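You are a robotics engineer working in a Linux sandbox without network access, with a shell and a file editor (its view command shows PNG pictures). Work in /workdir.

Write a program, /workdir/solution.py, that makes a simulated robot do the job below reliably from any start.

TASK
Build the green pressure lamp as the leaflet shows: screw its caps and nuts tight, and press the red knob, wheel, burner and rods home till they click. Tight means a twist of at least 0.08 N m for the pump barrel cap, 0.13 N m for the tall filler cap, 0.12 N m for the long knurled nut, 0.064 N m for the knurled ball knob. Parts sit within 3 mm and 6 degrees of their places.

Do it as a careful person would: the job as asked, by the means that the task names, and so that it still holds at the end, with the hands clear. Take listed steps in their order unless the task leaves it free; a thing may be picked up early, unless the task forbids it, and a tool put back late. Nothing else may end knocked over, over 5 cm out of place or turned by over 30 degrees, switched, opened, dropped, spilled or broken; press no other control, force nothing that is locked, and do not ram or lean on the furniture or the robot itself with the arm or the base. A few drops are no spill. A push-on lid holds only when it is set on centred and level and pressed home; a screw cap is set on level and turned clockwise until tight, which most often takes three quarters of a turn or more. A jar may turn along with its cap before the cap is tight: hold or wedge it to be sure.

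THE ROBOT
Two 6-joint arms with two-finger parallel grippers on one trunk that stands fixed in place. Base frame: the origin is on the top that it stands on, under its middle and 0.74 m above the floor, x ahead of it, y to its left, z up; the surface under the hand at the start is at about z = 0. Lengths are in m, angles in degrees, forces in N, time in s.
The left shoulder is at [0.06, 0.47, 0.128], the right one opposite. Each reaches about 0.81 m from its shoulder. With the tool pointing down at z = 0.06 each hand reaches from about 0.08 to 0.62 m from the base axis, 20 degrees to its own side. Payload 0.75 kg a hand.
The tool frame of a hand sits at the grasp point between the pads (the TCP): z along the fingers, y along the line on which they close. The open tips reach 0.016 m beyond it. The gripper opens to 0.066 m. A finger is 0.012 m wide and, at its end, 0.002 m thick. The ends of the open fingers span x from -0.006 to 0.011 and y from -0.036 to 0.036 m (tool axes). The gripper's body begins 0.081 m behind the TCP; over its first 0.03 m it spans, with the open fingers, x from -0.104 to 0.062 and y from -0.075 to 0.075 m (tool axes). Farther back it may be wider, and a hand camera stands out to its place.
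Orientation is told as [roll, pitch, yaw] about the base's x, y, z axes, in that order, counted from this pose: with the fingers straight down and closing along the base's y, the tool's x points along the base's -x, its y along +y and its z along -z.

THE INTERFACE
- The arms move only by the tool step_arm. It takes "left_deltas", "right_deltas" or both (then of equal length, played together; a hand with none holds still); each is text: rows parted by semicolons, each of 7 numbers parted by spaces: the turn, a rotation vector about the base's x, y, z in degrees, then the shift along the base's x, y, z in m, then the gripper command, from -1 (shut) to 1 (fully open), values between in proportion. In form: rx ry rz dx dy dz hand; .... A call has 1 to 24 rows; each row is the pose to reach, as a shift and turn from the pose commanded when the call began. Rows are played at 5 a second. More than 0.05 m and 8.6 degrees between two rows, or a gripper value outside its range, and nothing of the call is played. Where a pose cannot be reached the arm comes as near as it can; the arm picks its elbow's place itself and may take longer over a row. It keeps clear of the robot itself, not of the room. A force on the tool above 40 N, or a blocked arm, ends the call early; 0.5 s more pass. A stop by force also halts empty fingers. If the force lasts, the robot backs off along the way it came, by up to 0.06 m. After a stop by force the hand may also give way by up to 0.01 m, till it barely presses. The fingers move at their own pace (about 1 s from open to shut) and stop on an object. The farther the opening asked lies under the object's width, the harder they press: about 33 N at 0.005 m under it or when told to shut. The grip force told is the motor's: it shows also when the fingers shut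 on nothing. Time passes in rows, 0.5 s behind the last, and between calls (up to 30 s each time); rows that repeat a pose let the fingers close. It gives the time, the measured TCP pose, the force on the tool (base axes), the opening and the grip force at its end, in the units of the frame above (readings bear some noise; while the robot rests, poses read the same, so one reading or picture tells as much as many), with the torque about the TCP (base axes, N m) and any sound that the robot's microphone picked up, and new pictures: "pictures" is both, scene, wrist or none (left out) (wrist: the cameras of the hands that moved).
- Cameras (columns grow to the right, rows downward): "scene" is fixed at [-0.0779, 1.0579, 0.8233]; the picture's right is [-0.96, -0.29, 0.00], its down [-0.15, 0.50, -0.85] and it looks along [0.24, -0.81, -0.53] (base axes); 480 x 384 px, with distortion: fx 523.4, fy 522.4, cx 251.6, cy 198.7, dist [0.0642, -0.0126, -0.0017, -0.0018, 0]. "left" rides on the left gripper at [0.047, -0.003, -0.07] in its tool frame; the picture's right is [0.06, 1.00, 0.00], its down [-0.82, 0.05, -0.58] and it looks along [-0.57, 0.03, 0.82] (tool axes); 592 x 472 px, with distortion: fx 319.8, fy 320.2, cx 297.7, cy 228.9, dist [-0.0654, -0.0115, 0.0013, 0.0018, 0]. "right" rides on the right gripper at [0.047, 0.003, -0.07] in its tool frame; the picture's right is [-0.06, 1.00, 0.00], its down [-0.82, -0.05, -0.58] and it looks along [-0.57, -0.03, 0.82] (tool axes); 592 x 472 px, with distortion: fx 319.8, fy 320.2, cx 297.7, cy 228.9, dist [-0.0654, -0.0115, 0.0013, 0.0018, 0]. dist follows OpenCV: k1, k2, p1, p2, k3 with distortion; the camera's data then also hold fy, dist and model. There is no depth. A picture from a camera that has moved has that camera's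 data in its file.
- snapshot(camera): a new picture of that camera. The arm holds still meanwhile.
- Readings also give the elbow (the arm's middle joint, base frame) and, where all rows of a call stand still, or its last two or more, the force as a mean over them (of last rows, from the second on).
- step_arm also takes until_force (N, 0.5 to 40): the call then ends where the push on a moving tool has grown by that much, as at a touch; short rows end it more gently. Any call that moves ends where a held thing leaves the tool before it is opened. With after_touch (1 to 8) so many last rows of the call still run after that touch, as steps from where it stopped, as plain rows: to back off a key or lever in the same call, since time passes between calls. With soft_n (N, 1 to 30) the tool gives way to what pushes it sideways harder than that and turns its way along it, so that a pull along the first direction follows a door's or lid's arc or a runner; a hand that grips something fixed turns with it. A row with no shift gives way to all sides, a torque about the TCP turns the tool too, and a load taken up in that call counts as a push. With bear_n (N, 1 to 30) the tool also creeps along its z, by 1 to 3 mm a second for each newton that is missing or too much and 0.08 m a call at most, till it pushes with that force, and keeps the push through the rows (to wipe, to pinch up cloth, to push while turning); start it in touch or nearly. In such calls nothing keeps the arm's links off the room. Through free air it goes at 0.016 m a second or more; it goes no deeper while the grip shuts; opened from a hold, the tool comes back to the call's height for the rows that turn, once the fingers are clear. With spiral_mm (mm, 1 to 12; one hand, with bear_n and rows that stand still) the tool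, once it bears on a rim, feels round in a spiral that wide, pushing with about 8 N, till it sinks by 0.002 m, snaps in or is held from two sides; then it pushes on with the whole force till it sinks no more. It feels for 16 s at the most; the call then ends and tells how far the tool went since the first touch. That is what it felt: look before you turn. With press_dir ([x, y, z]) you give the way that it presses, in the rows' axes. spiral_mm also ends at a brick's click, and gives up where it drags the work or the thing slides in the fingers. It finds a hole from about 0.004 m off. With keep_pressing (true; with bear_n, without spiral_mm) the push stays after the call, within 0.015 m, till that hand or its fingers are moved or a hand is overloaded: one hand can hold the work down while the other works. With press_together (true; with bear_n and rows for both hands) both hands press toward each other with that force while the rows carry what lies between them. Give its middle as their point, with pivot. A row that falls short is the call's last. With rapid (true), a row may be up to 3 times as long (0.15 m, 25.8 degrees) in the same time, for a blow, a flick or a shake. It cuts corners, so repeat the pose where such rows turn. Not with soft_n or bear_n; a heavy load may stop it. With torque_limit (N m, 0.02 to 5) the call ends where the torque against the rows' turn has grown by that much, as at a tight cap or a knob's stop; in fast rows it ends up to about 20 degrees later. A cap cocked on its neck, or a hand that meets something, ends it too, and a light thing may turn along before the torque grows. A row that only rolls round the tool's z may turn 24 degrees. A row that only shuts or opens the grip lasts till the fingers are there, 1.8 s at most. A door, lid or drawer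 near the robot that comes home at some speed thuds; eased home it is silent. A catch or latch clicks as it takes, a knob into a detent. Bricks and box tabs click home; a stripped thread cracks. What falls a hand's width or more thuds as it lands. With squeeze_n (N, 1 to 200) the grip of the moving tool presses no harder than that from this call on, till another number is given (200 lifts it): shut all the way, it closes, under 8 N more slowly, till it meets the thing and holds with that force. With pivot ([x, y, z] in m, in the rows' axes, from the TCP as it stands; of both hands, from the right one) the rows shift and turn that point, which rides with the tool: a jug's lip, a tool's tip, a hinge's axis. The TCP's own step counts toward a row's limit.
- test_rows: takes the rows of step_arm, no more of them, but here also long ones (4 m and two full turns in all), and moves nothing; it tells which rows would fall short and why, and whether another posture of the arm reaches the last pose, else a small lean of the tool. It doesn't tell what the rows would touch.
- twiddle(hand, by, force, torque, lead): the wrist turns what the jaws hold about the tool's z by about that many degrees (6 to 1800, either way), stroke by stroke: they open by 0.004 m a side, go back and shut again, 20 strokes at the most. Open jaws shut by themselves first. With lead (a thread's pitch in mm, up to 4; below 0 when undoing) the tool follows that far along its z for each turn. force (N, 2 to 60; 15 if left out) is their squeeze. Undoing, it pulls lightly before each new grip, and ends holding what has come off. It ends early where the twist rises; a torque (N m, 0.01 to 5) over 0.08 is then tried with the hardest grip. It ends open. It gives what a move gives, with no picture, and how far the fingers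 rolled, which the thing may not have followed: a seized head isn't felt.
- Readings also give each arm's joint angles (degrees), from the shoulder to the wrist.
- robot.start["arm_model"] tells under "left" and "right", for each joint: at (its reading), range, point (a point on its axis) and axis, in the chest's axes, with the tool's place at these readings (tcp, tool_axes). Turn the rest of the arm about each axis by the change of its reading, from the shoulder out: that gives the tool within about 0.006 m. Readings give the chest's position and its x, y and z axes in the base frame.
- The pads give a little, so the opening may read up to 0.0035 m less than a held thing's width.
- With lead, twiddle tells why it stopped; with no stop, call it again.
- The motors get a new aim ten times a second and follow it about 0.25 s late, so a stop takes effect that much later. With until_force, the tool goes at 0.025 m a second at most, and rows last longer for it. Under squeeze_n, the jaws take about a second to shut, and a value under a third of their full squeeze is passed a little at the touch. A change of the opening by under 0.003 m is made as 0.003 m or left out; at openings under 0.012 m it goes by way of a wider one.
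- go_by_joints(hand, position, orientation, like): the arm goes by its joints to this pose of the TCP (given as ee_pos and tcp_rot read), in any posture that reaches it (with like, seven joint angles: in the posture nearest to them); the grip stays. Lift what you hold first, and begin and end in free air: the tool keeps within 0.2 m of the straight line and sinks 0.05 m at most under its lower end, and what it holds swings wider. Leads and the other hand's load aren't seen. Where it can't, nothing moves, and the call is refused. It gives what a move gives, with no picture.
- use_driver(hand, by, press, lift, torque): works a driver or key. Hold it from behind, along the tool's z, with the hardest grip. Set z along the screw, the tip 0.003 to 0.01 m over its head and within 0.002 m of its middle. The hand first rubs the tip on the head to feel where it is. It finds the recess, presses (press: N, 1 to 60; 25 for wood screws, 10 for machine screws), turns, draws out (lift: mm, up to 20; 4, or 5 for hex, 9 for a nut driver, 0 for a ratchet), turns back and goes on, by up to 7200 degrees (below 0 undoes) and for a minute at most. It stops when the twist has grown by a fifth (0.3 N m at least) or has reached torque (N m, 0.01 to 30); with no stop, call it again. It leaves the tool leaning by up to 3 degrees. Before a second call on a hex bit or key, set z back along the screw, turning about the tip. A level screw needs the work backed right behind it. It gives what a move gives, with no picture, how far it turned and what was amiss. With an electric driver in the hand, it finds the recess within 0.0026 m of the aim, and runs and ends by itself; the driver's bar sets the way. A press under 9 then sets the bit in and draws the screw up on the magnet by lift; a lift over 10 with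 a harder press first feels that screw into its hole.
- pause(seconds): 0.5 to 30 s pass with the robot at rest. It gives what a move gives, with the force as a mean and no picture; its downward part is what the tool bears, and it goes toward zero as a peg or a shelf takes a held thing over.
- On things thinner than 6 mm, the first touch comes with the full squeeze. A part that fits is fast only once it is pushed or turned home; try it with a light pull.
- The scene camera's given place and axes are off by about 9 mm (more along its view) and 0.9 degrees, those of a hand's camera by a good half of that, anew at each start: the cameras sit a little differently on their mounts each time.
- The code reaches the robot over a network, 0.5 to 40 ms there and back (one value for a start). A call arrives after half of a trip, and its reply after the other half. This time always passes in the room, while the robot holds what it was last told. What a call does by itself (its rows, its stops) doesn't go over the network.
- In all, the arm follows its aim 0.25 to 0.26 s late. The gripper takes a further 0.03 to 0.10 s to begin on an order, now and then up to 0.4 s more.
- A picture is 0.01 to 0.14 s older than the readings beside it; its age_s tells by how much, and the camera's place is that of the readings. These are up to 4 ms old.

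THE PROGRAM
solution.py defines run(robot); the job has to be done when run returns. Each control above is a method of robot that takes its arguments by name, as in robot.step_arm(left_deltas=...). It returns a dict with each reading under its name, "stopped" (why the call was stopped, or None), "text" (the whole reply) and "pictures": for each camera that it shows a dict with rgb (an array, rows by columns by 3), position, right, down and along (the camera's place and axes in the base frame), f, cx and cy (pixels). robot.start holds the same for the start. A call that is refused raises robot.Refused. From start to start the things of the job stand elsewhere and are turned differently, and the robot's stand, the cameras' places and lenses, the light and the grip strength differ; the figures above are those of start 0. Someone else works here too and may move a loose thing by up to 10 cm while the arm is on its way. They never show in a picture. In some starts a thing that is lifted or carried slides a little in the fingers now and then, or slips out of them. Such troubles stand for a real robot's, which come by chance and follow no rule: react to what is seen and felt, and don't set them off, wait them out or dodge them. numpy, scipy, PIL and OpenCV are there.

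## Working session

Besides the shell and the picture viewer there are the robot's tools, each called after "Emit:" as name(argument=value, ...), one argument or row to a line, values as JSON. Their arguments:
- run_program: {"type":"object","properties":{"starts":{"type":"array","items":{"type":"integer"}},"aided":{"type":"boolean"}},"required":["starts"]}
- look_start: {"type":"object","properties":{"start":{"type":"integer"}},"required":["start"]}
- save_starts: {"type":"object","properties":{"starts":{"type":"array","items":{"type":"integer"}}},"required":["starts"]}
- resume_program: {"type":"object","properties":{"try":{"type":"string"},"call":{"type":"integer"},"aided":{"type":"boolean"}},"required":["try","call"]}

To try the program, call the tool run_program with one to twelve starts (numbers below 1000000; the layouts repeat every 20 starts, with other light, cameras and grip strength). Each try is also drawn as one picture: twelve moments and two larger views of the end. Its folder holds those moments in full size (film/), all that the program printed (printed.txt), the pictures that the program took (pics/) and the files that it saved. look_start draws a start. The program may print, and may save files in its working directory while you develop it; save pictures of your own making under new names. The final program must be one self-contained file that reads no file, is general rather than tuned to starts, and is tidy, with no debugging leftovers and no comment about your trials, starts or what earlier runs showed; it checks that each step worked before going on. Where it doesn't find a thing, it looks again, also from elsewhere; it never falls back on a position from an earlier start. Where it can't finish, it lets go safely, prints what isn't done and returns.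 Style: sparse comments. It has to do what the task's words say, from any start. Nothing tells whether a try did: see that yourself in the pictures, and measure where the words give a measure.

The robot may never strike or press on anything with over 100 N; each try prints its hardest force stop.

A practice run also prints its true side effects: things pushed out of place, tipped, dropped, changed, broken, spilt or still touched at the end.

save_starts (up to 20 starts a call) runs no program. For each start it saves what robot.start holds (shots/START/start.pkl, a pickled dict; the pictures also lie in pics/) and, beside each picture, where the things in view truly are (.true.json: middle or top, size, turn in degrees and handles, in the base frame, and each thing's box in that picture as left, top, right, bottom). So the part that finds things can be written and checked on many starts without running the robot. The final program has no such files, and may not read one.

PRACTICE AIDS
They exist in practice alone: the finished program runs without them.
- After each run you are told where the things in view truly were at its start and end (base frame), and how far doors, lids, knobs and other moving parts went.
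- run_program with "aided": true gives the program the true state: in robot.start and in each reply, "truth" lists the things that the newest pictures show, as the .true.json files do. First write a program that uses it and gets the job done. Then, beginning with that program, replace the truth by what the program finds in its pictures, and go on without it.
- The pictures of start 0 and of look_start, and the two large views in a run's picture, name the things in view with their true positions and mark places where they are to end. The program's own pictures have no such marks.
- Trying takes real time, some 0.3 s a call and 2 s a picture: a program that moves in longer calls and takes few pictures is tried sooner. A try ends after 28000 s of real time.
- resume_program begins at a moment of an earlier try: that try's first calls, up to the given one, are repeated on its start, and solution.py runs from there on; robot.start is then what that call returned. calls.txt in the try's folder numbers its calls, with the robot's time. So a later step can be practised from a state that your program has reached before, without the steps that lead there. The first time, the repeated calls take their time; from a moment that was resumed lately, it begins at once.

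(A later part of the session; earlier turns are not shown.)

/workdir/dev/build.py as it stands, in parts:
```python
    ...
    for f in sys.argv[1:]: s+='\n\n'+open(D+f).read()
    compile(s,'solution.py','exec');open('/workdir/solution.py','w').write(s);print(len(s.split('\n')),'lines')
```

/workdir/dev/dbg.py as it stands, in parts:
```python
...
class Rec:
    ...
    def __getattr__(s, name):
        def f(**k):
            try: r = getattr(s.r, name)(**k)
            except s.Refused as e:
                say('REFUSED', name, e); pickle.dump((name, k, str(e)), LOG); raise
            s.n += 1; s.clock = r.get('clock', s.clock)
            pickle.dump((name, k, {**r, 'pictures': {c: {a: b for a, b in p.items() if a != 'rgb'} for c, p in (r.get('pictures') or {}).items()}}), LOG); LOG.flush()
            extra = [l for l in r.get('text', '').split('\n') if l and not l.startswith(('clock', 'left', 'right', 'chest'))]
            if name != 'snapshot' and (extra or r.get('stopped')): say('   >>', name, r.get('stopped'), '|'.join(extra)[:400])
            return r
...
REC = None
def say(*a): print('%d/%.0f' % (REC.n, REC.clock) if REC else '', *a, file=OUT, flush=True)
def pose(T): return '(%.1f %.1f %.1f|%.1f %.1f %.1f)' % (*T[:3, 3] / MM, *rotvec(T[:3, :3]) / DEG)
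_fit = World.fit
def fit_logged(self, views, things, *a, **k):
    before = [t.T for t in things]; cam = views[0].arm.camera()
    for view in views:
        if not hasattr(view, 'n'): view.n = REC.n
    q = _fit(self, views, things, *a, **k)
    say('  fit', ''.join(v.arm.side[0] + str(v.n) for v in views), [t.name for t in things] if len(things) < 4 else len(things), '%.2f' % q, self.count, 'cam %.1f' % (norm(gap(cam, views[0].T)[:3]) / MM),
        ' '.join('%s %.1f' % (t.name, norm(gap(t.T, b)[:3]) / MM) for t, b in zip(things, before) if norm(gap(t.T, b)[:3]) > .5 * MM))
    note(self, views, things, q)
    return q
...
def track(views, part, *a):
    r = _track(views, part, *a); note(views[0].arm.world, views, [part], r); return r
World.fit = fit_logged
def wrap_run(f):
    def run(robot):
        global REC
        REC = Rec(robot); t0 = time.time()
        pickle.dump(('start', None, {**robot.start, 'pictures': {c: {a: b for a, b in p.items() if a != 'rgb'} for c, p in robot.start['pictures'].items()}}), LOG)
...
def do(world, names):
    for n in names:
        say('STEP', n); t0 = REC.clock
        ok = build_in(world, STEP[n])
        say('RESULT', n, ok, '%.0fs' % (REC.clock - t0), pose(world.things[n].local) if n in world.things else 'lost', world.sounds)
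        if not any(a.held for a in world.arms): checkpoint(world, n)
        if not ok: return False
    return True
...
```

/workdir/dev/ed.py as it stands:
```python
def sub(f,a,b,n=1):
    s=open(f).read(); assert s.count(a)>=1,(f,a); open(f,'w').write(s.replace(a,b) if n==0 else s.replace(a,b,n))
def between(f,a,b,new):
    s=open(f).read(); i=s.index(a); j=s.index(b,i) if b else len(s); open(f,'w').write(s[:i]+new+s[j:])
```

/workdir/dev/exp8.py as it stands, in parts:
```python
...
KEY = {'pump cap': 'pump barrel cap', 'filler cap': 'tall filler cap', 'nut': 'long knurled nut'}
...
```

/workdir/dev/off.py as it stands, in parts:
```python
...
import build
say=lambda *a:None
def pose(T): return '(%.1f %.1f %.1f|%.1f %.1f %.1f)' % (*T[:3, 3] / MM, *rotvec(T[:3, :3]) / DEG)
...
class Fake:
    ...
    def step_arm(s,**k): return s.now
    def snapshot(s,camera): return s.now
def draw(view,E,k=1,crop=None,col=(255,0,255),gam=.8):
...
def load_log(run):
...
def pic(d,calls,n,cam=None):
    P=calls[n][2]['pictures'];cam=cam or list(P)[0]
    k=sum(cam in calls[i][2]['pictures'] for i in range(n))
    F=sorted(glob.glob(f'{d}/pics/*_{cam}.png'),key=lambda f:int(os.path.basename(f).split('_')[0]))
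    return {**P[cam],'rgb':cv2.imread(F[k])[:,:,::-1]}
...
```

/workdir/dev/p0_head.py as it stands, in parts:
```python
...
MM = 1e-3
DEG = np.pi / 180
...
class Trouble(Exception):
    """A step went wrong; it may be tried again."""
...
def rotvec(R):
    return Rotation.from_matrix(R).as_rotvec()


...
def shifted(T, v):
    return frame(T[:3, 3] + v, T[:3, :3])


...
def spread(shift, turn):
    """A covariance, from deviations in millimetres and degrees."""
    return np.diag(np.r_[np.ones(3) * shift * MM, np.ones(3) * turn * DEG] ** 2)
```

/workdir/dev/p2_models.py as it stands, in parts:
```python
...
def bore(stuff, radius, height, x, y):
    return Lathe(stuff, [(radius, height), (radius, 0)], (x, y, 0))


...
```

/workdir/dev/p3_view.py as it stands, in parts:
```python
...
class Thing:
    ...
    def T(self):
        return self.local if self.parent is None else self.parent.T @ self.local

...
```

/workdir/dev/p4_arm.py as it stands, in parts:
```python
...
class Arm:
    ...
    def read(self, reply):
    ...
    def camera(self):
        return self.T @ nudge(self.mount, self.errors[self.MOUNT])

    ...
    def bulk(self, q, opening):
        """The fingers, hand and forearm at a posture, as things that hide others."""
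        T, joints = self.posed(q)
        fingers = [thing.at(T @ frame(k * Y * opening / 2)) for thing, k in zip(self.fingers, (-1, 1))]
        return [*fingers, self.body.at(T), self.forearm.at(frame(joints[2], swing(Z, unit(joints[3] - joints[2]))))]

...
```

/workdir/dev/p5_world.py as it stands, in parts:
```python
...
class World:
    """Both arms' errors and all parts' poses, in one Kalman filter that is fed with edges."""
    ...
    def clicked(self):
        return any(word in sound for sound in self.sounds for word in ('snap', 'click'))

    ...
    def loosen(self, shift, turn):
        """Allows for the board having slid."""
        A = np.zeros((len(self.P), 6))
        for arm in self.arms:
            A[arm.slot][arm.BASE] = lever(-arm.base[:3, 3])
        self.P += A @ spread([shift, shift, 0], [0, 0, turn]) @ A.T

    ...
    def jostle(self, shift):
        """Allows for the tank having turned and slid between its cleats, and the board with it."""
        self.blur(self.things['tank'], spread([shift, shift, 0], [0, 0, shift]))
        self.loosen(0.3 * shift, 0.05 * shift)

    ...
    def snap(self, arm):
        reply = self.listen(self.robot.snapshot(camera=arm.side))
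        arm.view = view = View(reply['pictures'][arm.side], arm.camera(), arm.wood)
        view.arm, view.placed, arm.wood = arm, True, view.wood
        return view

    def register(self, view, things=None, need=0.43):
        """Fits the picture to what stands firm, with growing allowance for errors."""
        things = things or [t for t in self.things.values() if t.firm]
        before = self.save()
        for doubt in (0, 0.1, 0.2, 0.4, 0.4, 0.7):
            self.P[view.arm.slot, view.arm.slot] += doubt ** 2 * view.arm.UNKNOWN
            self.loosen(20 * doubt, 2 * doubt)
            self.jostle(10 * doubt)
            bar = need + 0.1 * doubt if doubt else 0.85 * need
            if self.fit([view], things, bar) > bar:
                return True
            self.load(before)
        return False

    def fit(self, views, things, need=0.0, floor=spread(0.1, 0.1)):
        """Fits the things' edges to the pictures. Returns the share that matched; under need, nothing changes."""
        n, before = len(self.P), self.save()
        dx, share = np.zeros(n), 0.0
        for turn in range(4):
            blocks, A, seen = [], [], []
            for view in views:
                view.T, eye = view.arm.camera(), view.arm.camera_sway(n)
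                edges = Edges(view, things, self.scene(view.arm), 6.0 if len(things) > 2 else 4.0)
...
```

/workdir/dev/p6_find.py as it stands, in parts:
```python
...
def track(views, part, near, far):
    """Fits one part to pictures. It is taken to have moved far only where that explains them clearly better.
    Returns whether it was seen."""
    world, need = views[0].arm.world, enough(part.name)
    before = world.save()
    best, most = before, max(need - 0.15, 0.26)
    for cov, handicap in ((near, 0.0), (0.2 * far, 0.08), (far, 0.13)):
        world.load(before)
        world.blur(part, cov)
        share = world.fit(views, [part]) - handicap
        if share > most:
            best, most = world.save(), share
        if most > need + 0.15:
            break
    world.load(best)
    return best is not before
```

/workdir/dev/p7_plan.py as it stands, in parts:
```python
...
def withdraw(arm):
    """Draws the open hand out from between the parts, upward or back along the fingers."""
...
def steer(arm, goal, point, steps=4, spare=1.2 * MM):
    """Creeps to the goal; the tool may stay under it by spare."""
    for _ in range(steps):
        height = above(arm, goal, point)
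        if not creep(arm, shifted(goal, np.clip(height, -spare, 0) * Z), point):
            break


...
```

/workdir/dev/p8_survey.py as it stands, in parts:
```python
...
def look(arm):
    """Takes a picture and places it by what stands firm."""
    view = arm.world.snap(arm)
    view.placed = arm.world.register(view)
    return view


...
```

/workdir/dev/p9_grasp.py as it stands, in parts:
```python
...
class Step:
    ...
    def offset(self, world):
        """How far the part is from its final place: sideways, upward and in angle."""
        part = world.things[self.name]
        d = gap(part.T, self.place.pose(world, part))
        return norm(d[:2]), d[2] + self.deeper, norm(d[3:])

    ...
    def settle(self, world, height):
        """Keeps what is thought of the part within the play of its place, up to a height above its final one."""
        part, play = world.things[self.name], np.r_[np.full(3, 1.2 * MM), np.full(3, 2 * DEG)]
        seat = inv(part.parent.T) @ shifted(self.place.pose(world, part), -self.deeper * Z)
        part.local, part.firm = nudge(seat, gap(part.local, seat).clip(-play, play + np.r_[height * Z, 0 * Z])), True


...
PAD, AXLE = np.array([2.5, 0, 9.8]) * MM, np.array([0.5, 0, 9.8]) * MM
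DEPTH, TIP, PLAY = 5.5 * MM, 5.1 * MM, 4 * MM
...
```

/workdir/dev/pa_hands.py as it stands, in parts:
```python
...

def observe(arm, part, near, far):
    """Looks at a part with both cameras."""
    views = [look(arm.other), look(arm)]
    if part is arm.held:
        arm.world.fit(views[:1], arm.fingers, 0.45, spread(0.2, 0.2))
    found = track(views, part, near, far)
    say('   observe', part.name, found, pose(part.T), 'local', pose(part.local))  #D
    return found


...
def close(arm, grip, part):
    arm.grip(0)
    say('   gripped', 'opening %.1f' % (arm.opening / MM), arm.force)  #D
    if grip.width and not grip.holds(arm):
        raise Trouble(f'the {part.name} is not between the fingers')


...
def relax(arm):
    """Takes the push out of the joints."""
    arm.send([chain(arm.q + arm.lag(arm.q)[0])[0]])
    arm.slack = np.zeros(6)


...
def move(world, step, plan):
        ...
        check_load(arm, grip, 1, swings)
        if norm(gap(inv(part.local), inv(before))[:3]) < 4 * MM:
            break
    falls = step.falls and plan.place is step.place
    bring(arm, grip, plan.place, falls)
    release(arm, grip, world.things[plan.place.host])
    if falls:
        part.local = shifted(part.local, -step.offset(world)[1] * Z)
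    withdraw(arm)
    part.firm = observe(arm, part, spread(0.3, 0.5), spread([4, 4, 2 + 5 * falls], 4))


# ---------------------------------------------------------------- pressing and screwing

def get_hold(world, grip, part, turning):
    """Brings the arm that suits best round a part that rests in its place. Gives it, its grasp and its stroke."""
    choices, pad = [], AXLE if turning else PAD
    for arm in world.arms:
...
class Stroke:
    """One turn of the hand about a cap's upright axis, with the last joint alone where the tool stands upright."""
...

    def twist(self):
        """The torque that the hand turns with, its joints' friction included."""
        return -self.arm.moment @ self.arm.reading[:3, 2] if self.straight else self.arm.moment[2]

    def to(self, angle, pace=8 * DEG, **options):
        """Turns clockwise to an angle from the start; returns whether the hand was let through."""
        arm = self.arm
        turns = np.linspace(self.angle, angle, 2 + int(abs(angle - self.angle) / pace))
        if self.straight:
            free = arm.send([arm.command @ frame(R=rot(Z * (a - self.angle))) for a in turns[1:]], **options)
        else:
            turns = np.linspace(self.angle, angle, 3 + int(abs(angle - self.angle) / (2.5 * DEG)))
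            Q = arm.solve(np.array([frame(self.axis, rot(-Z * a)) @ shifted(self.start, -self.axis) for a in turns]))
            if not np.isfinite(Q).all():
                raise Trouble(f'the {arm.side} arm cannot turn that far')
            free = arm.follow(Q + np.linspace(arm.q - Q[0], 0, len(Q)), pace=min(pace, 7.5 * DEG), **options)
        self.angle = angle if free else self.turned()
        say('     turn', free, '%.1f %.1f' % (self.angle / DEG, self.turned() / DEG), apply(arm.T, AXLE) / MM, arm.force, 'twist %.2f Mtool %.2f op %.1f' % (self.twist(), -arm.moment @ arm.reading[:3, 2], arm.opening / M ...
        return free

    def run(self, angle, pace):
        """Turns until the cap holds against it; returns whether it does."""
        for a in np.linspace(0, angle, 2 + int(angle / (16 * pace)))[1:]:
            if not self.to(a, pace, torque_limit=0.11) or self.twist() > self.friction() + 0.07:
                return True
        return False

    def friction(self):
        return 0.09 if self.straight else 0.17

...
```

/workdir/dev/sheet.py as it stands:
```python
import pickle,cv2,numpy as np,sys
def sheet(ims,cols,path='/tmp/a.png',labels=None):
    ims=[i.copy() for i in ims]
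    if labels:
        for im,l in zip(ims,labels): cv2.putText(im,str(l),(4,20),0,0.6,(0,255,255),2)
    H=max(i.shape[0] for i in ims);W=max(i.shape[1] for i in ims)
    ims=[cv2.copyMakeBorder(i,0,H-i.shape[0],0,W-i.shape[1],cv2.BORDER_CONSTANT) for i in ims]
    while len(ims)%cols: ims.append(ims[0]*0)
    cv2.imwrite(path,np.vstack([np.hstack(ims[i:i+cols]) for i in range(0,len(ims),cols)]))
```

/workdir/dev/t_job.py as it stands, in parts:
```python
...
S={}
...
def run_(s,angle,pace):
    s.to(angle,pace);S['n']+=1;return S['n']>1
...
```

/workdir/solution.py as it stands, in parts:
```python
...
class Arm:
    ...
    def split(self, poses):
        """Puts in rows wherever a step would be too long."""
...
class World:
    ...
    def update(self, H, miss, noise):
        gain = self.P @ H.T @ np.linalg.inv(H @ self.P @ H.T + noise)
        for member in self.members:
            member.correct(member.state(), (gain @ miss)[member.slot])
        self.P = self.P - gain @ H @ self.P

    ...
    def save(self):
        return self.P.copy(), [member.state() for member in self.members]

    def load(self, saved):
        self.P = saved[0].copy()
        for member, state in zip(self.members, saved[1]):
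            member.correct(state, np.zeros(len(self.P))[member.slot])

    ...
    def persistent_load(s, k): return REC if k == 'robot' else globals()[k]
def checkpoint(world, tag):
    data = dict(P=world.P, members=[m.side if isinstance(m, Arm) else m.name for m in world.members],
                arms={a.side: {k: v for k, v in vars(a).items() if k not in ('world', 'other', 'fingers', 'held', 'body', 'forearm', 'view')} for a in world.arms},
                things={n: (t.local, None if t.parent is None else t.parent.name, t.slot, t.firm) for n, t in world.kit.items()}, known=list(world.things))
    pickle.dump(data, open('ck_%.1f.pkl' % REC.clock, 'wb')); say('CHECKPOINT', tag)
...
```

View /tmp/a.png

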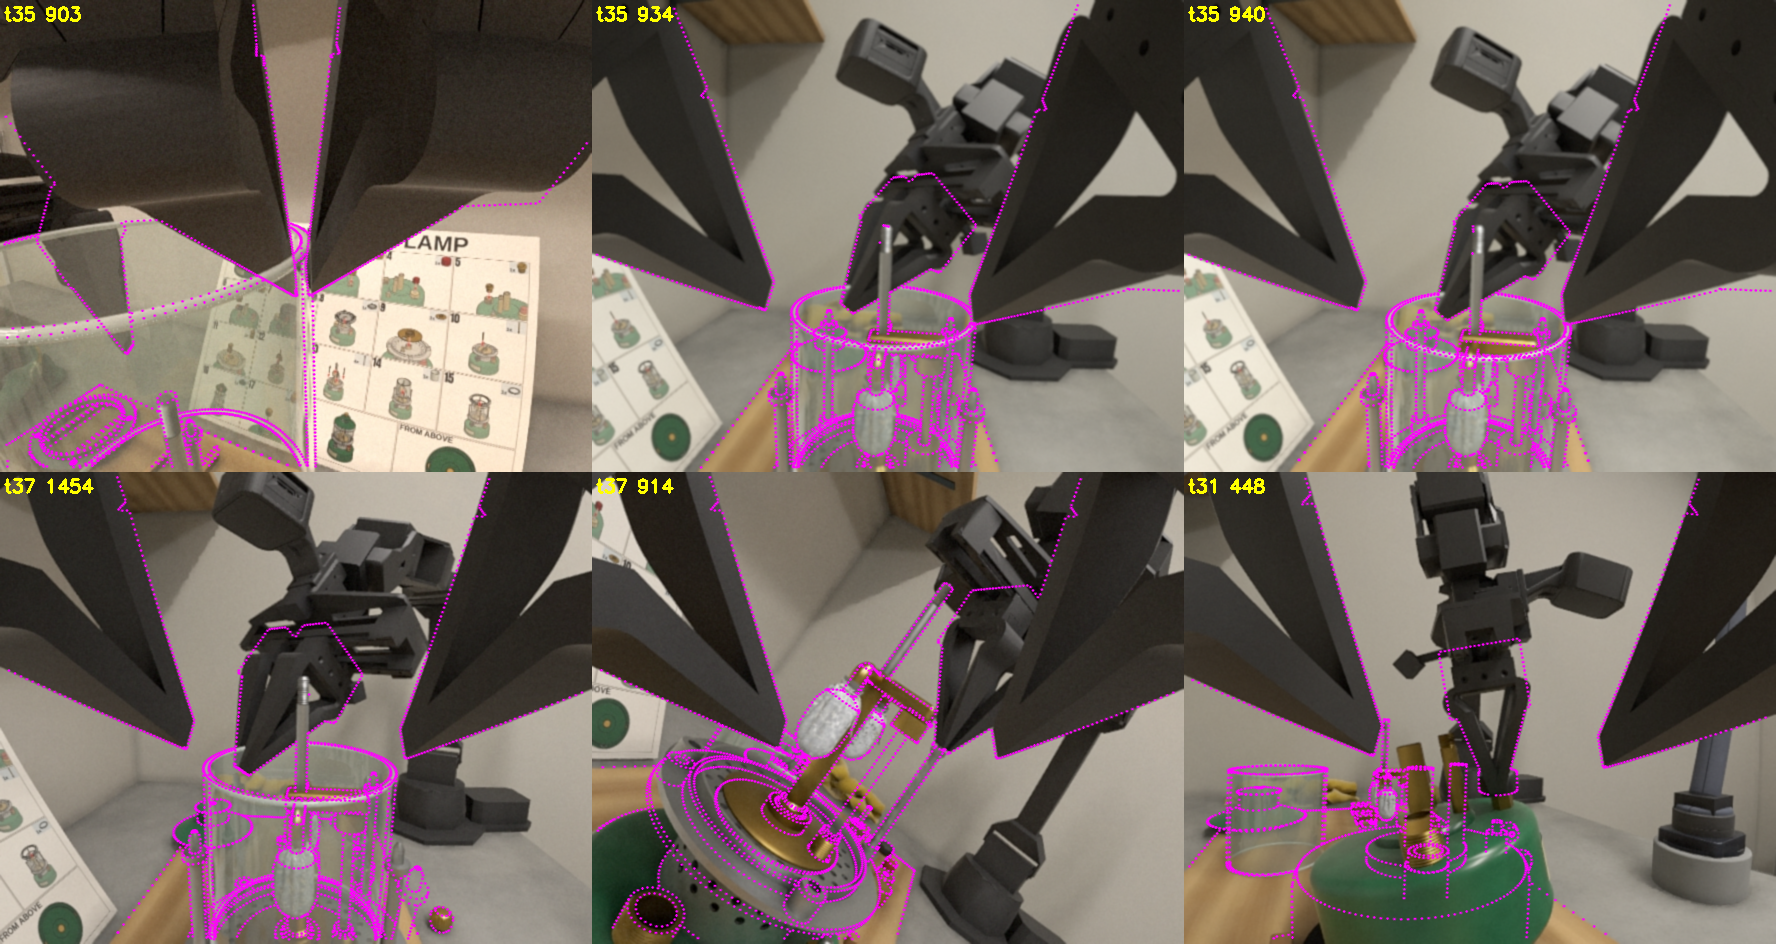

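```bash
cd /workdir/dev; cat ed.py; python - <<'E'
from ed import *
s=open('pa_hands.py').read()
a=s.index('    def twist(self):'); b=s.index('    def to(self')
s=s[:a]+'''    def twist(self):
        """The torque that the hand turns with, beyond its joints' friction."""
        return -self.arm.moment @ self.arm.reading[:3, 2] - 0.05 if self.straight else self.arm.moment[2] - 0.13

'''+s[b:]
s=s.replace("""'twist %.2f Mtool %.2f op %.1f' % (self.twist(), -arm.moment @ arm.reading[:3, 2], arm.opening / MM))""","""'twist %.2f op %.1f' % (self.twist(), arm.opening / MM), truly())""")
a=s.index('    def run(self, angle, pace):')
s=s[:a]+'''    def tighten(self, angle, pace, twist, stiff):
        """Turns fast while the cap runs freely, then in small steps until it bears well over the twist or the fingers
        slide on it. Returns the most that it bore."""
        last, most, slow, strained = 0.0, 0.0, 5 * stiff, 0
        while self.angle < angle + (5 if slow else -1) * DEG and strained < 8 and most < twist + SPARE:
            if slow:
                self.to(self.angle + 1.5 * DEG)
            elif not self.to(min(self.angle + 16 * pace, angle), pace, torque_limit=0.11):
                slow = 6
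            last, most = self.twist(), max(most, (last + self.twist()) / 2)
            slow = max(slow - 1, 4 * (last > STIFF))
            strained += most > max(twist, FIRM)
        return most


def screw(world, step):
    """Turns the part clockwise, stroke by stroke, until it is down and bears its twist."""
    part, tank, grip = world.things[step.name], world.things['tank'], step.grip
    arm, grasp, angle = get_hold(world, grip, part, True)
    borne, held = 0.0, 0
    for _ in range(int(10 * 2 * np.pi / angle)):
        close(arm, grip, part)
        world.fixed.add(step.name)
        stroke, low = Stroke(arm, part.T[:3, 3]), step.offset(world)[1] < 1.4 * MM
        borne = stroke.tighten(angle, (4 if low else 14) * DEG, step.twist, borne > STIFF)
        held += borne > max(step.twist, FIRM)
        tight = held == 3 or borne > step.twist + SPARE
        relax(arm)
        arm.grip(grip.width + 1.5 * PLAY)
        observe(arm, part, spread([0.2, 0.2, 0.8], [0.3, 0.3, 0]), spread([1, 1, 2], [1, 1, 0]), 1 + (borne > STIFF))
        step.settle(world, step.deeper)
        say('   stroke', tight, 'borne %.2f' % borne, pose(part.local), 'tank', pose(tank.T))  #D
        if tight:
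            break
        stroke.to(0, 22 * DEG)
        # The tank creeps along with the cap; gripping a little to one side draws it back.
        back = np.cross(part.T[:3, 3] - tank.T[:3, 3], Z) * np.clip(rotvec(tank.T[:3, :3])[2] / 4, -DEG, DEG)
        steer(arm, shifted(part.T @ grasp, back - 1 * MM * Z), AXLE, 3)
    withdraw(arm)
    observe(arm, part, spread(0.5, 0.5), spread([1, 1, 2], 1))
    if not tight or step.offset(world)[1] > 2 * MM:
        raise Trouble(f'the {part.name} is not tight')
'''
s=s.replace('''# ---------------------------------------------------------------- pressing and screwing
''','''# ---------------------------------------------------------------- pressing and screwing

STIFF, FIRM, SPARE = 0.07, 0.1, 0.085

''')
s=s.replace('''def observe(arm, part, near, far):
    """Looks at a part with both cameras."""
    views = [look(arm.other), look(arm)]
    if part is arm.held:
        arm.world.fit(views[:1], arm.fingers, 0.45, spread(0.2, 0.2))
''','''def observe(arm, part, near, far, shove=0):
    """Looks at a part with both cameras; the tank may have been shoved by some millimetres."""
    world = arm.world
    views = [world.snap(arm.other), world.snap(arm)]
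    if shove:
        world.jostle(shove)
        track(views, world.things['tank'], spread(0, 0), spread([7, 7, 0], [0, 0, 6]))
    for view in views:
        view.placed = world.register(view)
    if part is arm.held:
        world.fit(views[:1], arm.fingers, 0.45, spread(0.2, 0.2))
''')
s=s.replace('''    withdraw(arm)
    world.jostle(1.5)
    if not world.clicked():
        raise Trouble(f'the {part.name} does not click')
    step.settle(world, 0)
    observe(arm, part, spread([0.3, 0.3, 1], 1), spread(1, 2))
''','''    withdraw(arm)
    step.settle(world, step.deeper * (not world.clicked()))
    observe(arm, part, spread([0.3, 0.3, 1], 1), spread(1, 2), 1.5)
    if not world.clicked():
        raise Trouble(f'the {part.name} does not click')
''')
open('pa_hands.py','w').write(s)
d=open('dbg.py').read()
d=d.replace("s.n += 1; s.clock = r.get('clock', s.clock)","s.n += 1; s.clock = r.get('clock', s.clock); s.truth = r.get('truth')")
d=d.replace("def pose(T)","""KEY = {'pump cap': 'pump barrel cap', 'filler cap': 'tall filler cap', 'nut': 'long knurled nut', 'ball': 'knurled ball knob'}
NOW = None
def truly():
    return [(t['yaw'], t['centre'][2]) for t in getattr(REC, 'truth', None) or [] if t['name'] == KEY.get(NOW)] if REC and 'truth' in vars(REC) else ''
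def pose(T)""",1)
d=d.replace("""    for n in names:
        say('STEP', n)""","""    global NOW
    for n in names:
        NOW = n; say('STEP', n)""")
d=d.replace("""    for view in views:
        if not hasattr(view, 'n'): view.n = REC.n
""","")
d=d.replace("World.fit = fit_logged","""World.fit = fit_logged
_snap = World.snap
def snap_logged(self, arm):
    view = _snap(self, arm); view.n = REC.n; return view
World.snap = snap_logged""")
open('dbg.py','w').write(d)
E
cat t_job.py; grep -n "def spread" -A6 p0_head.py
```

```text
def sub(f,a,b,n=1):
    s=open(f).read(); assert s.count(a)>=1,(f,a); open(f,'w').write(s.replace(a,b) if n==0 else s.replace(a,b,n))
def between(f,a,b,new):
    s=open(f).read(); i=s.index(a); j=s.index(b,i) if b else len(s); open(f,'w').write(s[:i]+new+s[j:])
from t_plan import *
import off,traceback
G=vars(off);LOUD=[]
def say_(*a):
    s=' '.join(map(str,a))
    if any(k in s for k in('plan','hold','TROUBLE','watch')): LOUD.append(s)
G['say']=say_;G['traceback']=traceback
B0=frame(np.array([68.6,-194,16.9])*MM,rot(np.array([-46.5,-53.2,-16.7])*DEG));C0=np.array([14,-138,0])*MM
def full(st,seed=0):
    rb,w=mkworld(st);tr=truth_of(st);o=origin(tr);rnd=np.random.default_rng(st+100*seed)
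    for a in w.arms: a.view=View(rb.start['pictures'][a.side],a.camera(),a.wood);a.view.arm=a
    for n,T in HOMES.items(): w.put(n,T,spread(1,1))
    for n in ZONES:
        c=np.array(tr[n]['centre'])-o if n in tr else np.array([-.16,-.04,0]) if n=='ball' else np.array([-.18,-.12,.01])
        if n=='burner':
            if tr[n]['tilt']>10: w.put(n,frame(c*[1,1,0],rot(Z*(tr[n]['yaw']+130)*DEG))@shifted(B0,-C0),spread(1,1))
        elif n=='nut':
            R=rot(Z*rnd.uniform(0,6.3))@rot(Y*90*DEG);c[2]=floor(c)+.0103;w.put(n,frame(c-R@Z*.015,R),spread(1,1))
        else:
            if n=='ball':
                O=np.vstack([apply(t.T,t.cloud) for t in list(w.things.values())[1:]])
                while 1:
                    c=np.r_[rnd.uniform(-.2,-.15),rnd.uniform(-.29,-.02),0]
                    if norm(O[:,:2]-c[:2],axis=1).min()>.035: break
            w.put(n,frame(np.r_[c[:2],floor(c)]),spread(1,1))
    return rb,w
S={}
def look_(arm): arm.view.T=arm.camera();return arm.view
def observe_(arm,part,*a):
    if part is not arm.held and 'T' in S:
        part.local=inv(part.parent.T)@S.pop('T')
    return True
_move,_press,_screw=move,press,screw
def move_(w,step,plan):
    _rel=G['release']
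    def rel(arm,grip,host):
        S['T']=shifted(plan.place.pose(w,arm.held),-step.deeper*Z*(step.falls and plan.place is step.place));_rel(arm,grip,host)
    G['release']=rel
    try:_move(w,step,plan)
    finally:G['release']=_rel
def press_(w,step):
    w.sounds.append('snap');S['T']=shifted(w.things[step.name].T,-step.deeper*Z);_press(w,step)
def screw_(w,step):
    S['n']=0;S['T']=shifted(w.things[step.name].T,-step.deeper*Z);_screw(w,step)
def run_(s,angle,pace):
    s.to(angle,pace);S['n']+=1;return S['n']>1
def inspect_(w,part):
    _p=G['which_way'];G['which_way']=lambda p,*a:(p.T,.8,1)
    try:_inspect(w,part)
    finally:G['which_way']=_p
_inspect=inspect
_grip=Arm.grip
def grip_(s,o,**k): _grip(s,o or S['width'],**k)
def close_(arm,grip,part): S['width']=max(grip.width,1e-4);arm.grip(0)
G.update(look=look_,observe=observe_,track=lambda *a:True,move=move_,press=press_,screw=screw_,inspect=inspect_,close=close_)
Arm.grip=grip_;Stroke.run=run_;Stroke.nip=lambda *a:True
if __name__=='__main__':
  verbose='-v' in sys.argv
  for st in map(int,[a for a in sys.argv[1:] if a!='-v']):
    rb,w=full(st%20,st//20);T0=time.process_time()
    for a,y in((w.left,170),(w.right,-250)): aim(a,np.array([0,y,15])*MM,0,65,.3)
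    out=[]
    for step in STEPS:
        t0=time.process_time();LOUD.clear();r0=rb.rows
        ok=build_in(w,step)
        P=[s for s in LOUD if 'plan' in s]
        if len(P)>1 or not ok or float(P[0].split('cost ')[1].split()[0])>6: out.append('%s%s[%s]'%(step.name,'' if ok else '!!!',' '.join(s.split(' to ')[0].split()[-1][0]+s.split('cost ')[1].split()[0] for s in P)))
        if verbose or not ok: print(step.name,*LOUD[:12],sep='\n',flush=True)
    for a in w.arms: park(a)
    print('START',st,'%.0fs'%(time.process_time()-T0),' '.join(out),flush=True)
98:def spread(shift, turn):
99-    """A covariance, from deviations in millimetres and degrees."""
100-    return np.diag(np.r_[np.ones(3) * shift * MM, np.ones(3) * turn * DEG] ** 2)
101-
```

```bash
cd /workdir/dev; python - <<'E'
from ed import *
sub('t_job.py','''def run_(s,angle,pace):
    s.to(angle,pace);S['n']+=1;return S['n']>1''','''def run_(s,angle,pace,*a):
    s.to(angle,pace);S['n']+=1;return 1.0*(S['n']>1)''')
sub('t_job.py','Stroke.run=run_;Stroke.nip=lambda *a:True','Stroke.tighten=run_')
sub('off.py','say=lambda *a:None','say=truly=lambda *a:None')
E
cat > replay.py <<'E'
"""replay(run, n, hook): re-runs the run's own solution.py on its logged replies and calls hook(G, world) before call n+1."""
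import off,os,sys,pickle,gc
from off import load_log,pic
class Stop(BaseException): pass
def replay(run,upto):
    d,calls,fits=load_log(run);st=d.split('start')[-1];os.makedirs('/tmp/rp_start'+st,exist_ok=True);os.chdir('/tmp/rp_start'+st)
    class R:
        class Refused(Exception): pass
        n=0;stop=upto
        start={**calls[0][2],'pictures':{c:pic(d,calls,0,c) for c in calls[0][2]['pictures']}}
        def __getattr__(s,name):
            def f(**k):
                if s.n>=s.stop: raise Stop
                s.n+=1;a,kk,r=calls[s.n];assert a==name,(s.n,a,name)
                return {**r,'pictures':{k['camera']:pic(d,calls,s.n)}} if name=='snapshot' else r
            return f
    G={'__name__':'sol'};exec(open(d+'/solution.py').read(),G);rb=R()
    G['checkpoint']=lambda *a:None
    b=G['begin'];W=[]
    G['begin']=lambda r:(W.append(b(r)),W[0])[1]
    try: G['run'](rb)
    except Stop: pass
    return G,W[0],rb
E
cat > /tmp/v.py <<'E'
from replay import *
import time
G,w,rb=replay('014_start0',258);rb.stop=999
globals().update({k:v for k,v in G.items() if k[0]!='_'})
arm=w.right;views=[w.snap(arm.other),w.snap(arm)]
for i,v in enumerate(views): v.n=259+i
tank,cap=w.things['tank'],w.things['pump cap'];print(pose(tank.T))
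saved=w.save()
for k in range(4):
    w.load(saved);w.jostle(2);t=time.time()
    print(track(views,tank,spread(0,0),spread([7,7,0],[0,0,6])),pose(tank.T),[w.register(v) for v in views],pose(tank.T),pose(cap.T),time.time()-t)
E
OMP_NUM_THREADS=1 PYTHONPATH=$PYTHONPATH:. python /tmp/v.py; tail -22 /tmp/rp_start0/out.txt | cut -c1-150
```

```text
(2.7 -4.7 12.2|-0.1 0.2 -3.0)
True (3.4 5.3 12.2|-0.1 0.2 -5.8) [True, True] (3.5 6.0 12.2|-0.1 0.2 -5.8) (-2.1 -52.1 80.4|-1.0 2.6 143.3) 0.38376808166503906
True (3.4 5.3 12.2|-0.1 0.2 -5.8) [True, True] (3.5 6.0 12.2|-0.1 0.2 -5.8) (-2.1 -52.1 80.4|-1.0 2.6 143.3) 0.3977055549621582
True (3.4 5.3 12.2|-0.1 0.2 -5.8) [True, True] (3.5 6.0 12.2|-0.1 0.2 -5.8) (-2.1 -52.1 80.4|-1.0 2.6 143.3) 0.39717650413513184
True (3.4 5.3 12.2|-0.1 0.2 -5.8) [True, True] (3.5 6.0 12.2|-0.1 0.2 -5.8) (-2.1 -52.1 80.4|-1.0 2.6 143.3) 0.40853047370910645
256/274 NIP 148.7 147.5 twist 0.31 [-11.6 -13.4   4.1] {' cap': ([0.308, -0.082, 0.087], -110.0, 0)}
257/276    >> step_arm stopped in row 1 (right hand): the held thing left the tool; the commanded pose is now the measured one stopped in row 1 (right
260/277   fit l259r260 ['tank'] 0.56 [471, 315] cam 0.9 tank 10.1
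260/277   fit l259r260 ['tank'] 0.56 [471, 313] cam 0.4 tank 10.5
260/277   fit l259r260 ['tank'] 0.56 [471, 314] cam 0.2 tank 10.9
260/277   fit l259 22 0.54 [1035] cam 0.5 tank 0.5 pump cap 0.5
260/277   fit r260 22 0.50 [966] cam 0.3 
260/277   fit l259r260 ['tank'] 0.56 [471, 316] cam 0.9 tank 10.1
260/277   fit l259r260 ['tank'] 0.56 [471, 313] cam 0.4 tank 10.5
260/277   fit l259r260 ['tank'] 0.56 [471, 316] cam 0.2 tank 10.9
260/277   fit l259 22 0.54 [1035] cam 0.5 tank 0.5 pump cap 0.5
260/277   fit r260 22 0.50 [965] cam 0.3 
260/277   fit l259r260 ['tank'] 0.56 [471, 315] cam 0.9 tank 10.1
260/277   fit l259r260 ['tank'] 0.56 [471, 317] cam 0.4 tank 10.5
260/277   fit l259r260 ['tank'] 0.56 [471, 312] cam 0.2 tank 10.9
260/277   fit l259 22 0.54 [1035] cam 0.5 tank 0.5 pump cap 0.5
260/277   fit r260 22 0.50 [965] cam 0.3 
260/277   fit l259r260 ['tank'] 0.56 [471, 316] cam 0.9 tank 10.1
260/277   fit l259r260 ['tank'] 0.56 [471, 314] cam 0.4 tank 10.6
260/277   fit l259r260 ['tank'] 0.56 [471, 313] cam 0.2 tank 10.9
260/277   fit l259 22 0.54 [1035] cam 0.5 tank 0.5 pump cap 0.5
260/277   fit r260 22 0.50 [966] cam 0.3 
```

```bash
cd /workdir/dev; python - <<'E'
from ed import *
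between('p5_world.py','    def register(self','    def fit(self','''    def stamp(self, view):
        """Notes where the camera and the hands are now thought to have been for the picture."""
        arm, other = view.arm, view.arm.other
        view.T, view.hands = arm.camera(), arm.bulk(arm.q, arm.opening)[:2] + other.bulk(other.q, other.opening)

    def borne(self, host):
        """A thing with all that stands firm on it."""
        return [host] + [t for t in self.things.values() if t.parent is host and t.firm]

    def register(self, view, things=None, need=0.43):
        """Fits the picture to what stands firm, with growing allowance for a shoved lamp and for the arm's errors."""
        things = things or [t for t in self.things.values() if t.firm]
        best = before = self.save()
        most = 0.85 * need
        for shove, doubt in ((0, 0), (6, 0), (1, 0.1), (2, 0.2), (4, 0.4), (4, 0.4), (7, 0.7)):
            self.load(before)
            self.P[view.arm.slot, view.arm.slot] += doubt ** 2 * view.arm.UNKNOWN
            self.loosen(20 * doubt, 2 * doubt)
            self.jostle(shove)
            if shove and not doubt:
                self.fit([view], self.borne(self.things['tank']))
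            share = self.fit([view], things) - (0.15 * need + 0.1 * doubt) * (shove > 0)
            if share > most:
                best, most = self.save(), share
            if most > need or shove and best is not before:
                break
        self.load(best)
        self.stamp(view)
        return best is not before

''')
sub('p5_world.py','''        for view in views:
            view.T, other = view.arm.camera(), view.arm.other
            view.hands = view.arm.bulk(view.arm.q, view.arm.opening)[:2] + other.bulk(other.q, other.opening)
''','''        for view in views:
            self.stamp(view)
''')
sub('p6_find.py',"share = world.fit(views, [part]) - handicap","share = world.fit(views, world.borne(part)) - handicap")
E
grep -n "borne" p*.py; cat p3_view.py | sed -n 1,185p
```

```text
p5_world.py:136:    def borne(self, host):
p5_world.py:151:                self.fit([view], self.borne(self.things['tank']))
p6_find.py:179:        share = world.fit(views, world.borne(part)) - handicap
pa_hands.py:269:    borne, held = 0.0, 0
pa_hands.py:274:        borne = stroke.tighten(angle, (4 if low else 14) * DEG, step.twist, borne > STIFF)
pa_hands.py:275:        held += borne > max(step.twist, FIRM)
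pa_hands.py:276:        tight = held == 3 or borne > step.twist + SPARE
pa_hands.py:279:        observe(arm, part, spread([0.2, 0.2, 0.8], [0.3, 0.3, 0]), spread([1, 1, 2], [1, 1, 0]), 1 + (borne > STIFF))
pa_hands.py:281:        say('   stroke', tight, 'borne %.2f' % borne, pose(part.local), 'tank', pose(tank.T))  #D

# ---------------------------------------------------------------- pictures

class Thing:
    """A rigid body. Its pose is kept in the frame of what carries it: the board, a part or a hand."""

    def __init__(self, name, shapes, local=None, parent=None):
        self.name, self.shapes, self.parent, self.slot = name, shapes, parent, None
        self.local, self.firm = np.eye(4) if local is None else local, True
        self.middles = np.array([s.middle for s in shapes])
        self.sizes = np.array([s.size for s in shapes])
        self.cloud = np.vstack([s.cloud(5 * MM) for s in shapes])
        self.middle = (self.cloud.min(0) + self.cloud.max(0)) / 2 * Z
        self.outline = self.cloud[np.unique(np.round(self.cloud / (9 * MM)), axis=0, return_index=True)[1]]

    @property
    def T(self):
        return self.local if self.parent is None else self.parent.T @ self.local

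    def at(self, T):
        """A copy that stands free at the pose T."""
        twin = copy.copy(self)
        twin.local, twin.parent, twin.slot = T, None, None
        return twin

    def state(self):
        return self.local

    def correct(self, state, d):
        self.local = nudge(state, d)

    def sway(self, n):
        """How the thing moves in the board's frame as the filter's n numbers change."""
        A = np.zeros((6, n)) if self.parent is None else self.parent.sway(n)
        if self.slot is not None:
            A[:, self.slot] = carry(np.eye(4) if self.parent is None else self.parent.T) @ lever(self.local[:3, 3])
        return A


def cast(things, eye, rays, through=(GLASS,)):
    """Distance, stuff and owner of what each ray meets first."""
    depth, stuff, owner = np.full(len(rays), np.inf), np.full(len(rays), GREY), np.full(len(rays), -1)
    for i, thing in enumerate(things):
        T = thing.T
        o, d = apply(inv(T), eye), rays @ T[:3, :3]
        to = thing.middles - o
        along = to @ d.T
        near = ((to * to).sum(1) - thing.sizes ** 2)[:, None] < along * np.maximum(along, 0)
        for shape, mask in zip(thing.shapes, near):
            k = np.flatnonzero(mask)
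            if len(k) and shape.stuff[0] not in through:
                t, m = shape.hit(o, d[k])
                front = t < depth[k]
                depth[k[front]], stuff[k[front]], owner[k[front]] = t[front], m[front], i
    return depth, stuff, owner


def ramp(value, no, yes):
    return np.clip((value - no) * (2 / (yes - no)) - 1, -1, 1)


def evidence(stuff, tone):
    """From -1 to 1, how well tones (light, red and blue, against those of the board) suit the stuff."""
    light, red, blue = np.moveaxis(tone, -1, 0)
    if stuff == GREEN:
        return ramp(red, -0.25, -0.42)
    if stuff == BRASS:
        shine = np.minimum.reduce([ramp(light, 0, 0.2), ramp(red, -0.03, -0.09), ramp(blue + 1.2 * red, 0.1, -0.15)])
        return np.minimum(np.maximum(ramp(blue, -0.1, -0.27), shine), ramp(red, -0.75, -0.5))
    if stuff == RED:
        return ramp(red, 0.3, 0.55)
    if stuff in (DARK, FINGER):
        return np.minimum.reduce([ramp(light, -0.45, -0.75), ramp(blue, 0.03, 0.18), ramp(np.abs(red), 0.5, 0.35)])
    if stuff == WHITE:
        return np.minimum(ramp(light, -0.3, 0), ramp(blue, 0.1, 0.27))
    if stuff == MATT:
        return np.minimum(ramp(light, -1.1, -0.8), ramp(blue, 0.08, 0.24))
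    if stuff == HOLE:
        return ramp(light, -0.7, -1.3)
    return np.zeros_like(light)


class View:
    """One picture. Points in it are given in ideal pixels: undistorted, from the optical axis."""

    def __init__(self, picture, T, wood):
        self.T = T
        self.f, self.fy = picture['f'], picture.get('fy', picture['f'])
        self.centre = picture['cx'], picture['cy']
        self.dist = np.array(picture.get('dist', np.zeros(5)), float).tolist()
        self.rgb = cv2.GaussianBlur(np.asarray(picture['rgb'], np.float32), (0, 0), 0.6)
        self.wood = np.zeros(3, np.float32)
        tones = self.tones(self.rgb[::4, ::4]).reshape(-1, 3)
        tones = tones[(np.abs(tones - wood) < (0.5, 0.12, 0.13)).all(1)]
        self.wood = np.float32(wood) if len(tones) < 500 else np.median(tones, 0)

    def tones(self, rgb):
        return np.log(rgb + 6) @ np.float32([[1 / 3, 1, 0], [1 / 3, -1, -1], [1 / 3, 0, 1]]) - self.wood

    def pixels(self, uv):
        x, y = (np.asarray(uv[..., k] / self.f, np.float32).clip(-1.3, 1.3) for k in (0, 1))
        k1, k2, p1, p2, k3 = self.dist
        s = x * x + y * y
        radial = 1 + s * (k1 + s * (k2 + s * k3))
        return (self.centre[0] + self.f * (x * radial + 2 * p1 * x * y + p2 * (s + 2 * x * x)),
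                self.centre[1] + self.fy * (y * radial + 2 * p2 * x * y + p1 * (s + 2 * y * y)))

    def sample(self, image, uv):
        return cv2.remap(image, *self.pixels(uv), cv2.INTER_LINEAR, borderMode=cv2.BORDER_REPLICATE)

    def within(self, uv, margin=4):
        u, v = self.pixels(uv)
        h, w = self.rgb.shape[:2]
        return (u > margin) & (u < w - 1 - margin) & (v > margin) & (v < h - 1 - margin)

    def project(self, P):
        c = (P - self.T[:3, 3]) @ self.T[:3, :3]
        return self.f * c[..., :2] / np.maximum(c[..., 2:], 1e-4)

    def rays(self, uv):
        return unit(np.c_[uv, np.full(len(uv), self.f)]) @ self.T[:3, :3].T

    def slopes(self, P):
        """How the pixels of the points change as the points move: (n, 2, 3)."""
        c = (P - self.T[:3, 3]) @ self.T[:3, :3]
        J = np.zeros((len(P), 2, 3))
        J[:, 0, 0] = J[:, 1, 1] = 1
        J[:, :, 2] = -c[:, :2] / c[:, 2:]
        return self.f / c[:, 2, None, None] * J @ self.T[:3, :3].T


class Edges:
    """The points of the things' edges that a view should show, with the stuff on their two sides."""

    def __init__(self, view, things, scene, step=5.0, whole=False):
        eye = view.T[:3, 3]
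        P, ways, owner, kind = [np.zeros((0, 3))], [np.zeros((0, 3))], [[]], [[]]
        self.source = []
        for i, thing in enumerate(things):
            T = thing.T
            local, to = apply(inv(T), eye), apply(T, thing.middles) - eye
            far = norm(to, axis=1)
            for shape, d, ahead in zip(thing.shapes, far, to @ view.T[:3, 2]):
                if whole or ahead + shape.size > 0.6 * (d - shape.size):
                    tags, way = shape.edges(local, step * max(d, 0.06) / view.f)
                    self.source.append((thing, shape, tags))
                    P.append(apply(T, shape.points(tags)))
                    ways.append(way @ T[:3, :3].T)
                    owner.append(np.full(len(tags), i))
                    kind.append(np.full(len(tags), shape.stuff[0]))
        P, ways, owner, kind = np.vstack(P), np.vstack(ways), np.concatenate(owner), np.concatenate(kind)
        k = np.flatnonzero((whole | view.within(view.project(P))) & ((P - eye) @ view.T[:3, 2] > 0.02))
        k = k[cast(scene, eye, unit(P[k] - eye))[0] > norm(P[k] - eye, axis=1) - 0.8 * MM]
        uv, tangent = view.project(P[k]), unit(np.einsum('nij,nj->ni', view.slopes(P[k]), ways[k]))
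        normal = tangent[:, ::-1] * [1, -1]
        depth, stuff, _ = (v.reshape(2, -1) for v in cast(scene, eye, view.rays(np.r_[uv - 1.6 * normal, uv + 1.6 * normal])))
        keep = ((stuff == FINGER).any(0) == (kind[k] == FINGER)) & ~np.isin(stuff, (FINGER, DARK, BODY)).all(0)
        self.index = k[keep]
        self.P, self.owner = P[self.index], owner[self.index].astype(int)
        self.uv, self.normal, self.stuff = uv[keep], normal[keep], stuff[:, keep]
        self.push = np.einsum('ni,nij->nj', self.normal, view.slopes(self.P))


OPPONENT = np.array([[0.33, 0.34, 0.33], [1.1, -1.1, 0], [0.5, 0.5, -1.0]], np.float32)


def crossings(view, edges, reach, count=3):
    """Offsets along the normals at which the picture has edges, and how well each suits."""
    s = np.arange(-reach - 2, reach + 3.0)
    rgb = view.sample(view.rgb, edges.uv[:, None] + s[:, None] * edges.normal[:, None])
    line, tones = rgb @ OPPONENT.T, view.tones(rgb)
    step = norm(line[:, 2:] - line[:, :-2], axis=2)
    a, b, c = step[:, :-2], step[:, 1:-1], step[:, 2:]
    contrast = b / (line[:, :-4, 0] + line[:, 4:, 0] + 80)
    merit = ((b >= a) & (b > c)) * contrast ** 2 / (contrast ** 2 + 0.06 ** 2)
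    for stuff in set(edges.stuff.ravel()) & {GREEN, BRASS, RED, DARK, FINGER, MATT}:
        for own, other, near, far in ((0, 1, np.s_[:-4], np.s_[4:]), (1, 0, np.s_[4:], np.s_[:-4])):
            k = np.flatnonzero(edges.stuff[own] == stuff)
            suits = evidence(stuff, tones[k])
            alone = np.isin(edges.stuff[other, k], (GREY, WOOD))[:, None]
            merit[k] *= (1 + 0.75 * np.minimum(suits[:, near], 0)) * (1 - 0.5 * alone * np.maximum(suits[:, far], 0))
    offset = s[2:-2] + 0.5 * (a - c) / np.minimum(a - 2 * b + c, -1e-6)
    best = np.argsort(-merit * (1 - 0.5 * np.abs(s[2:-2]) / reach), 1)[:, :count]
    merit = np.take_along_axis(merit, best, 1)
    return np.where(merit > 0, np.take_along_axis(offset, best, 1), 0), merit
```

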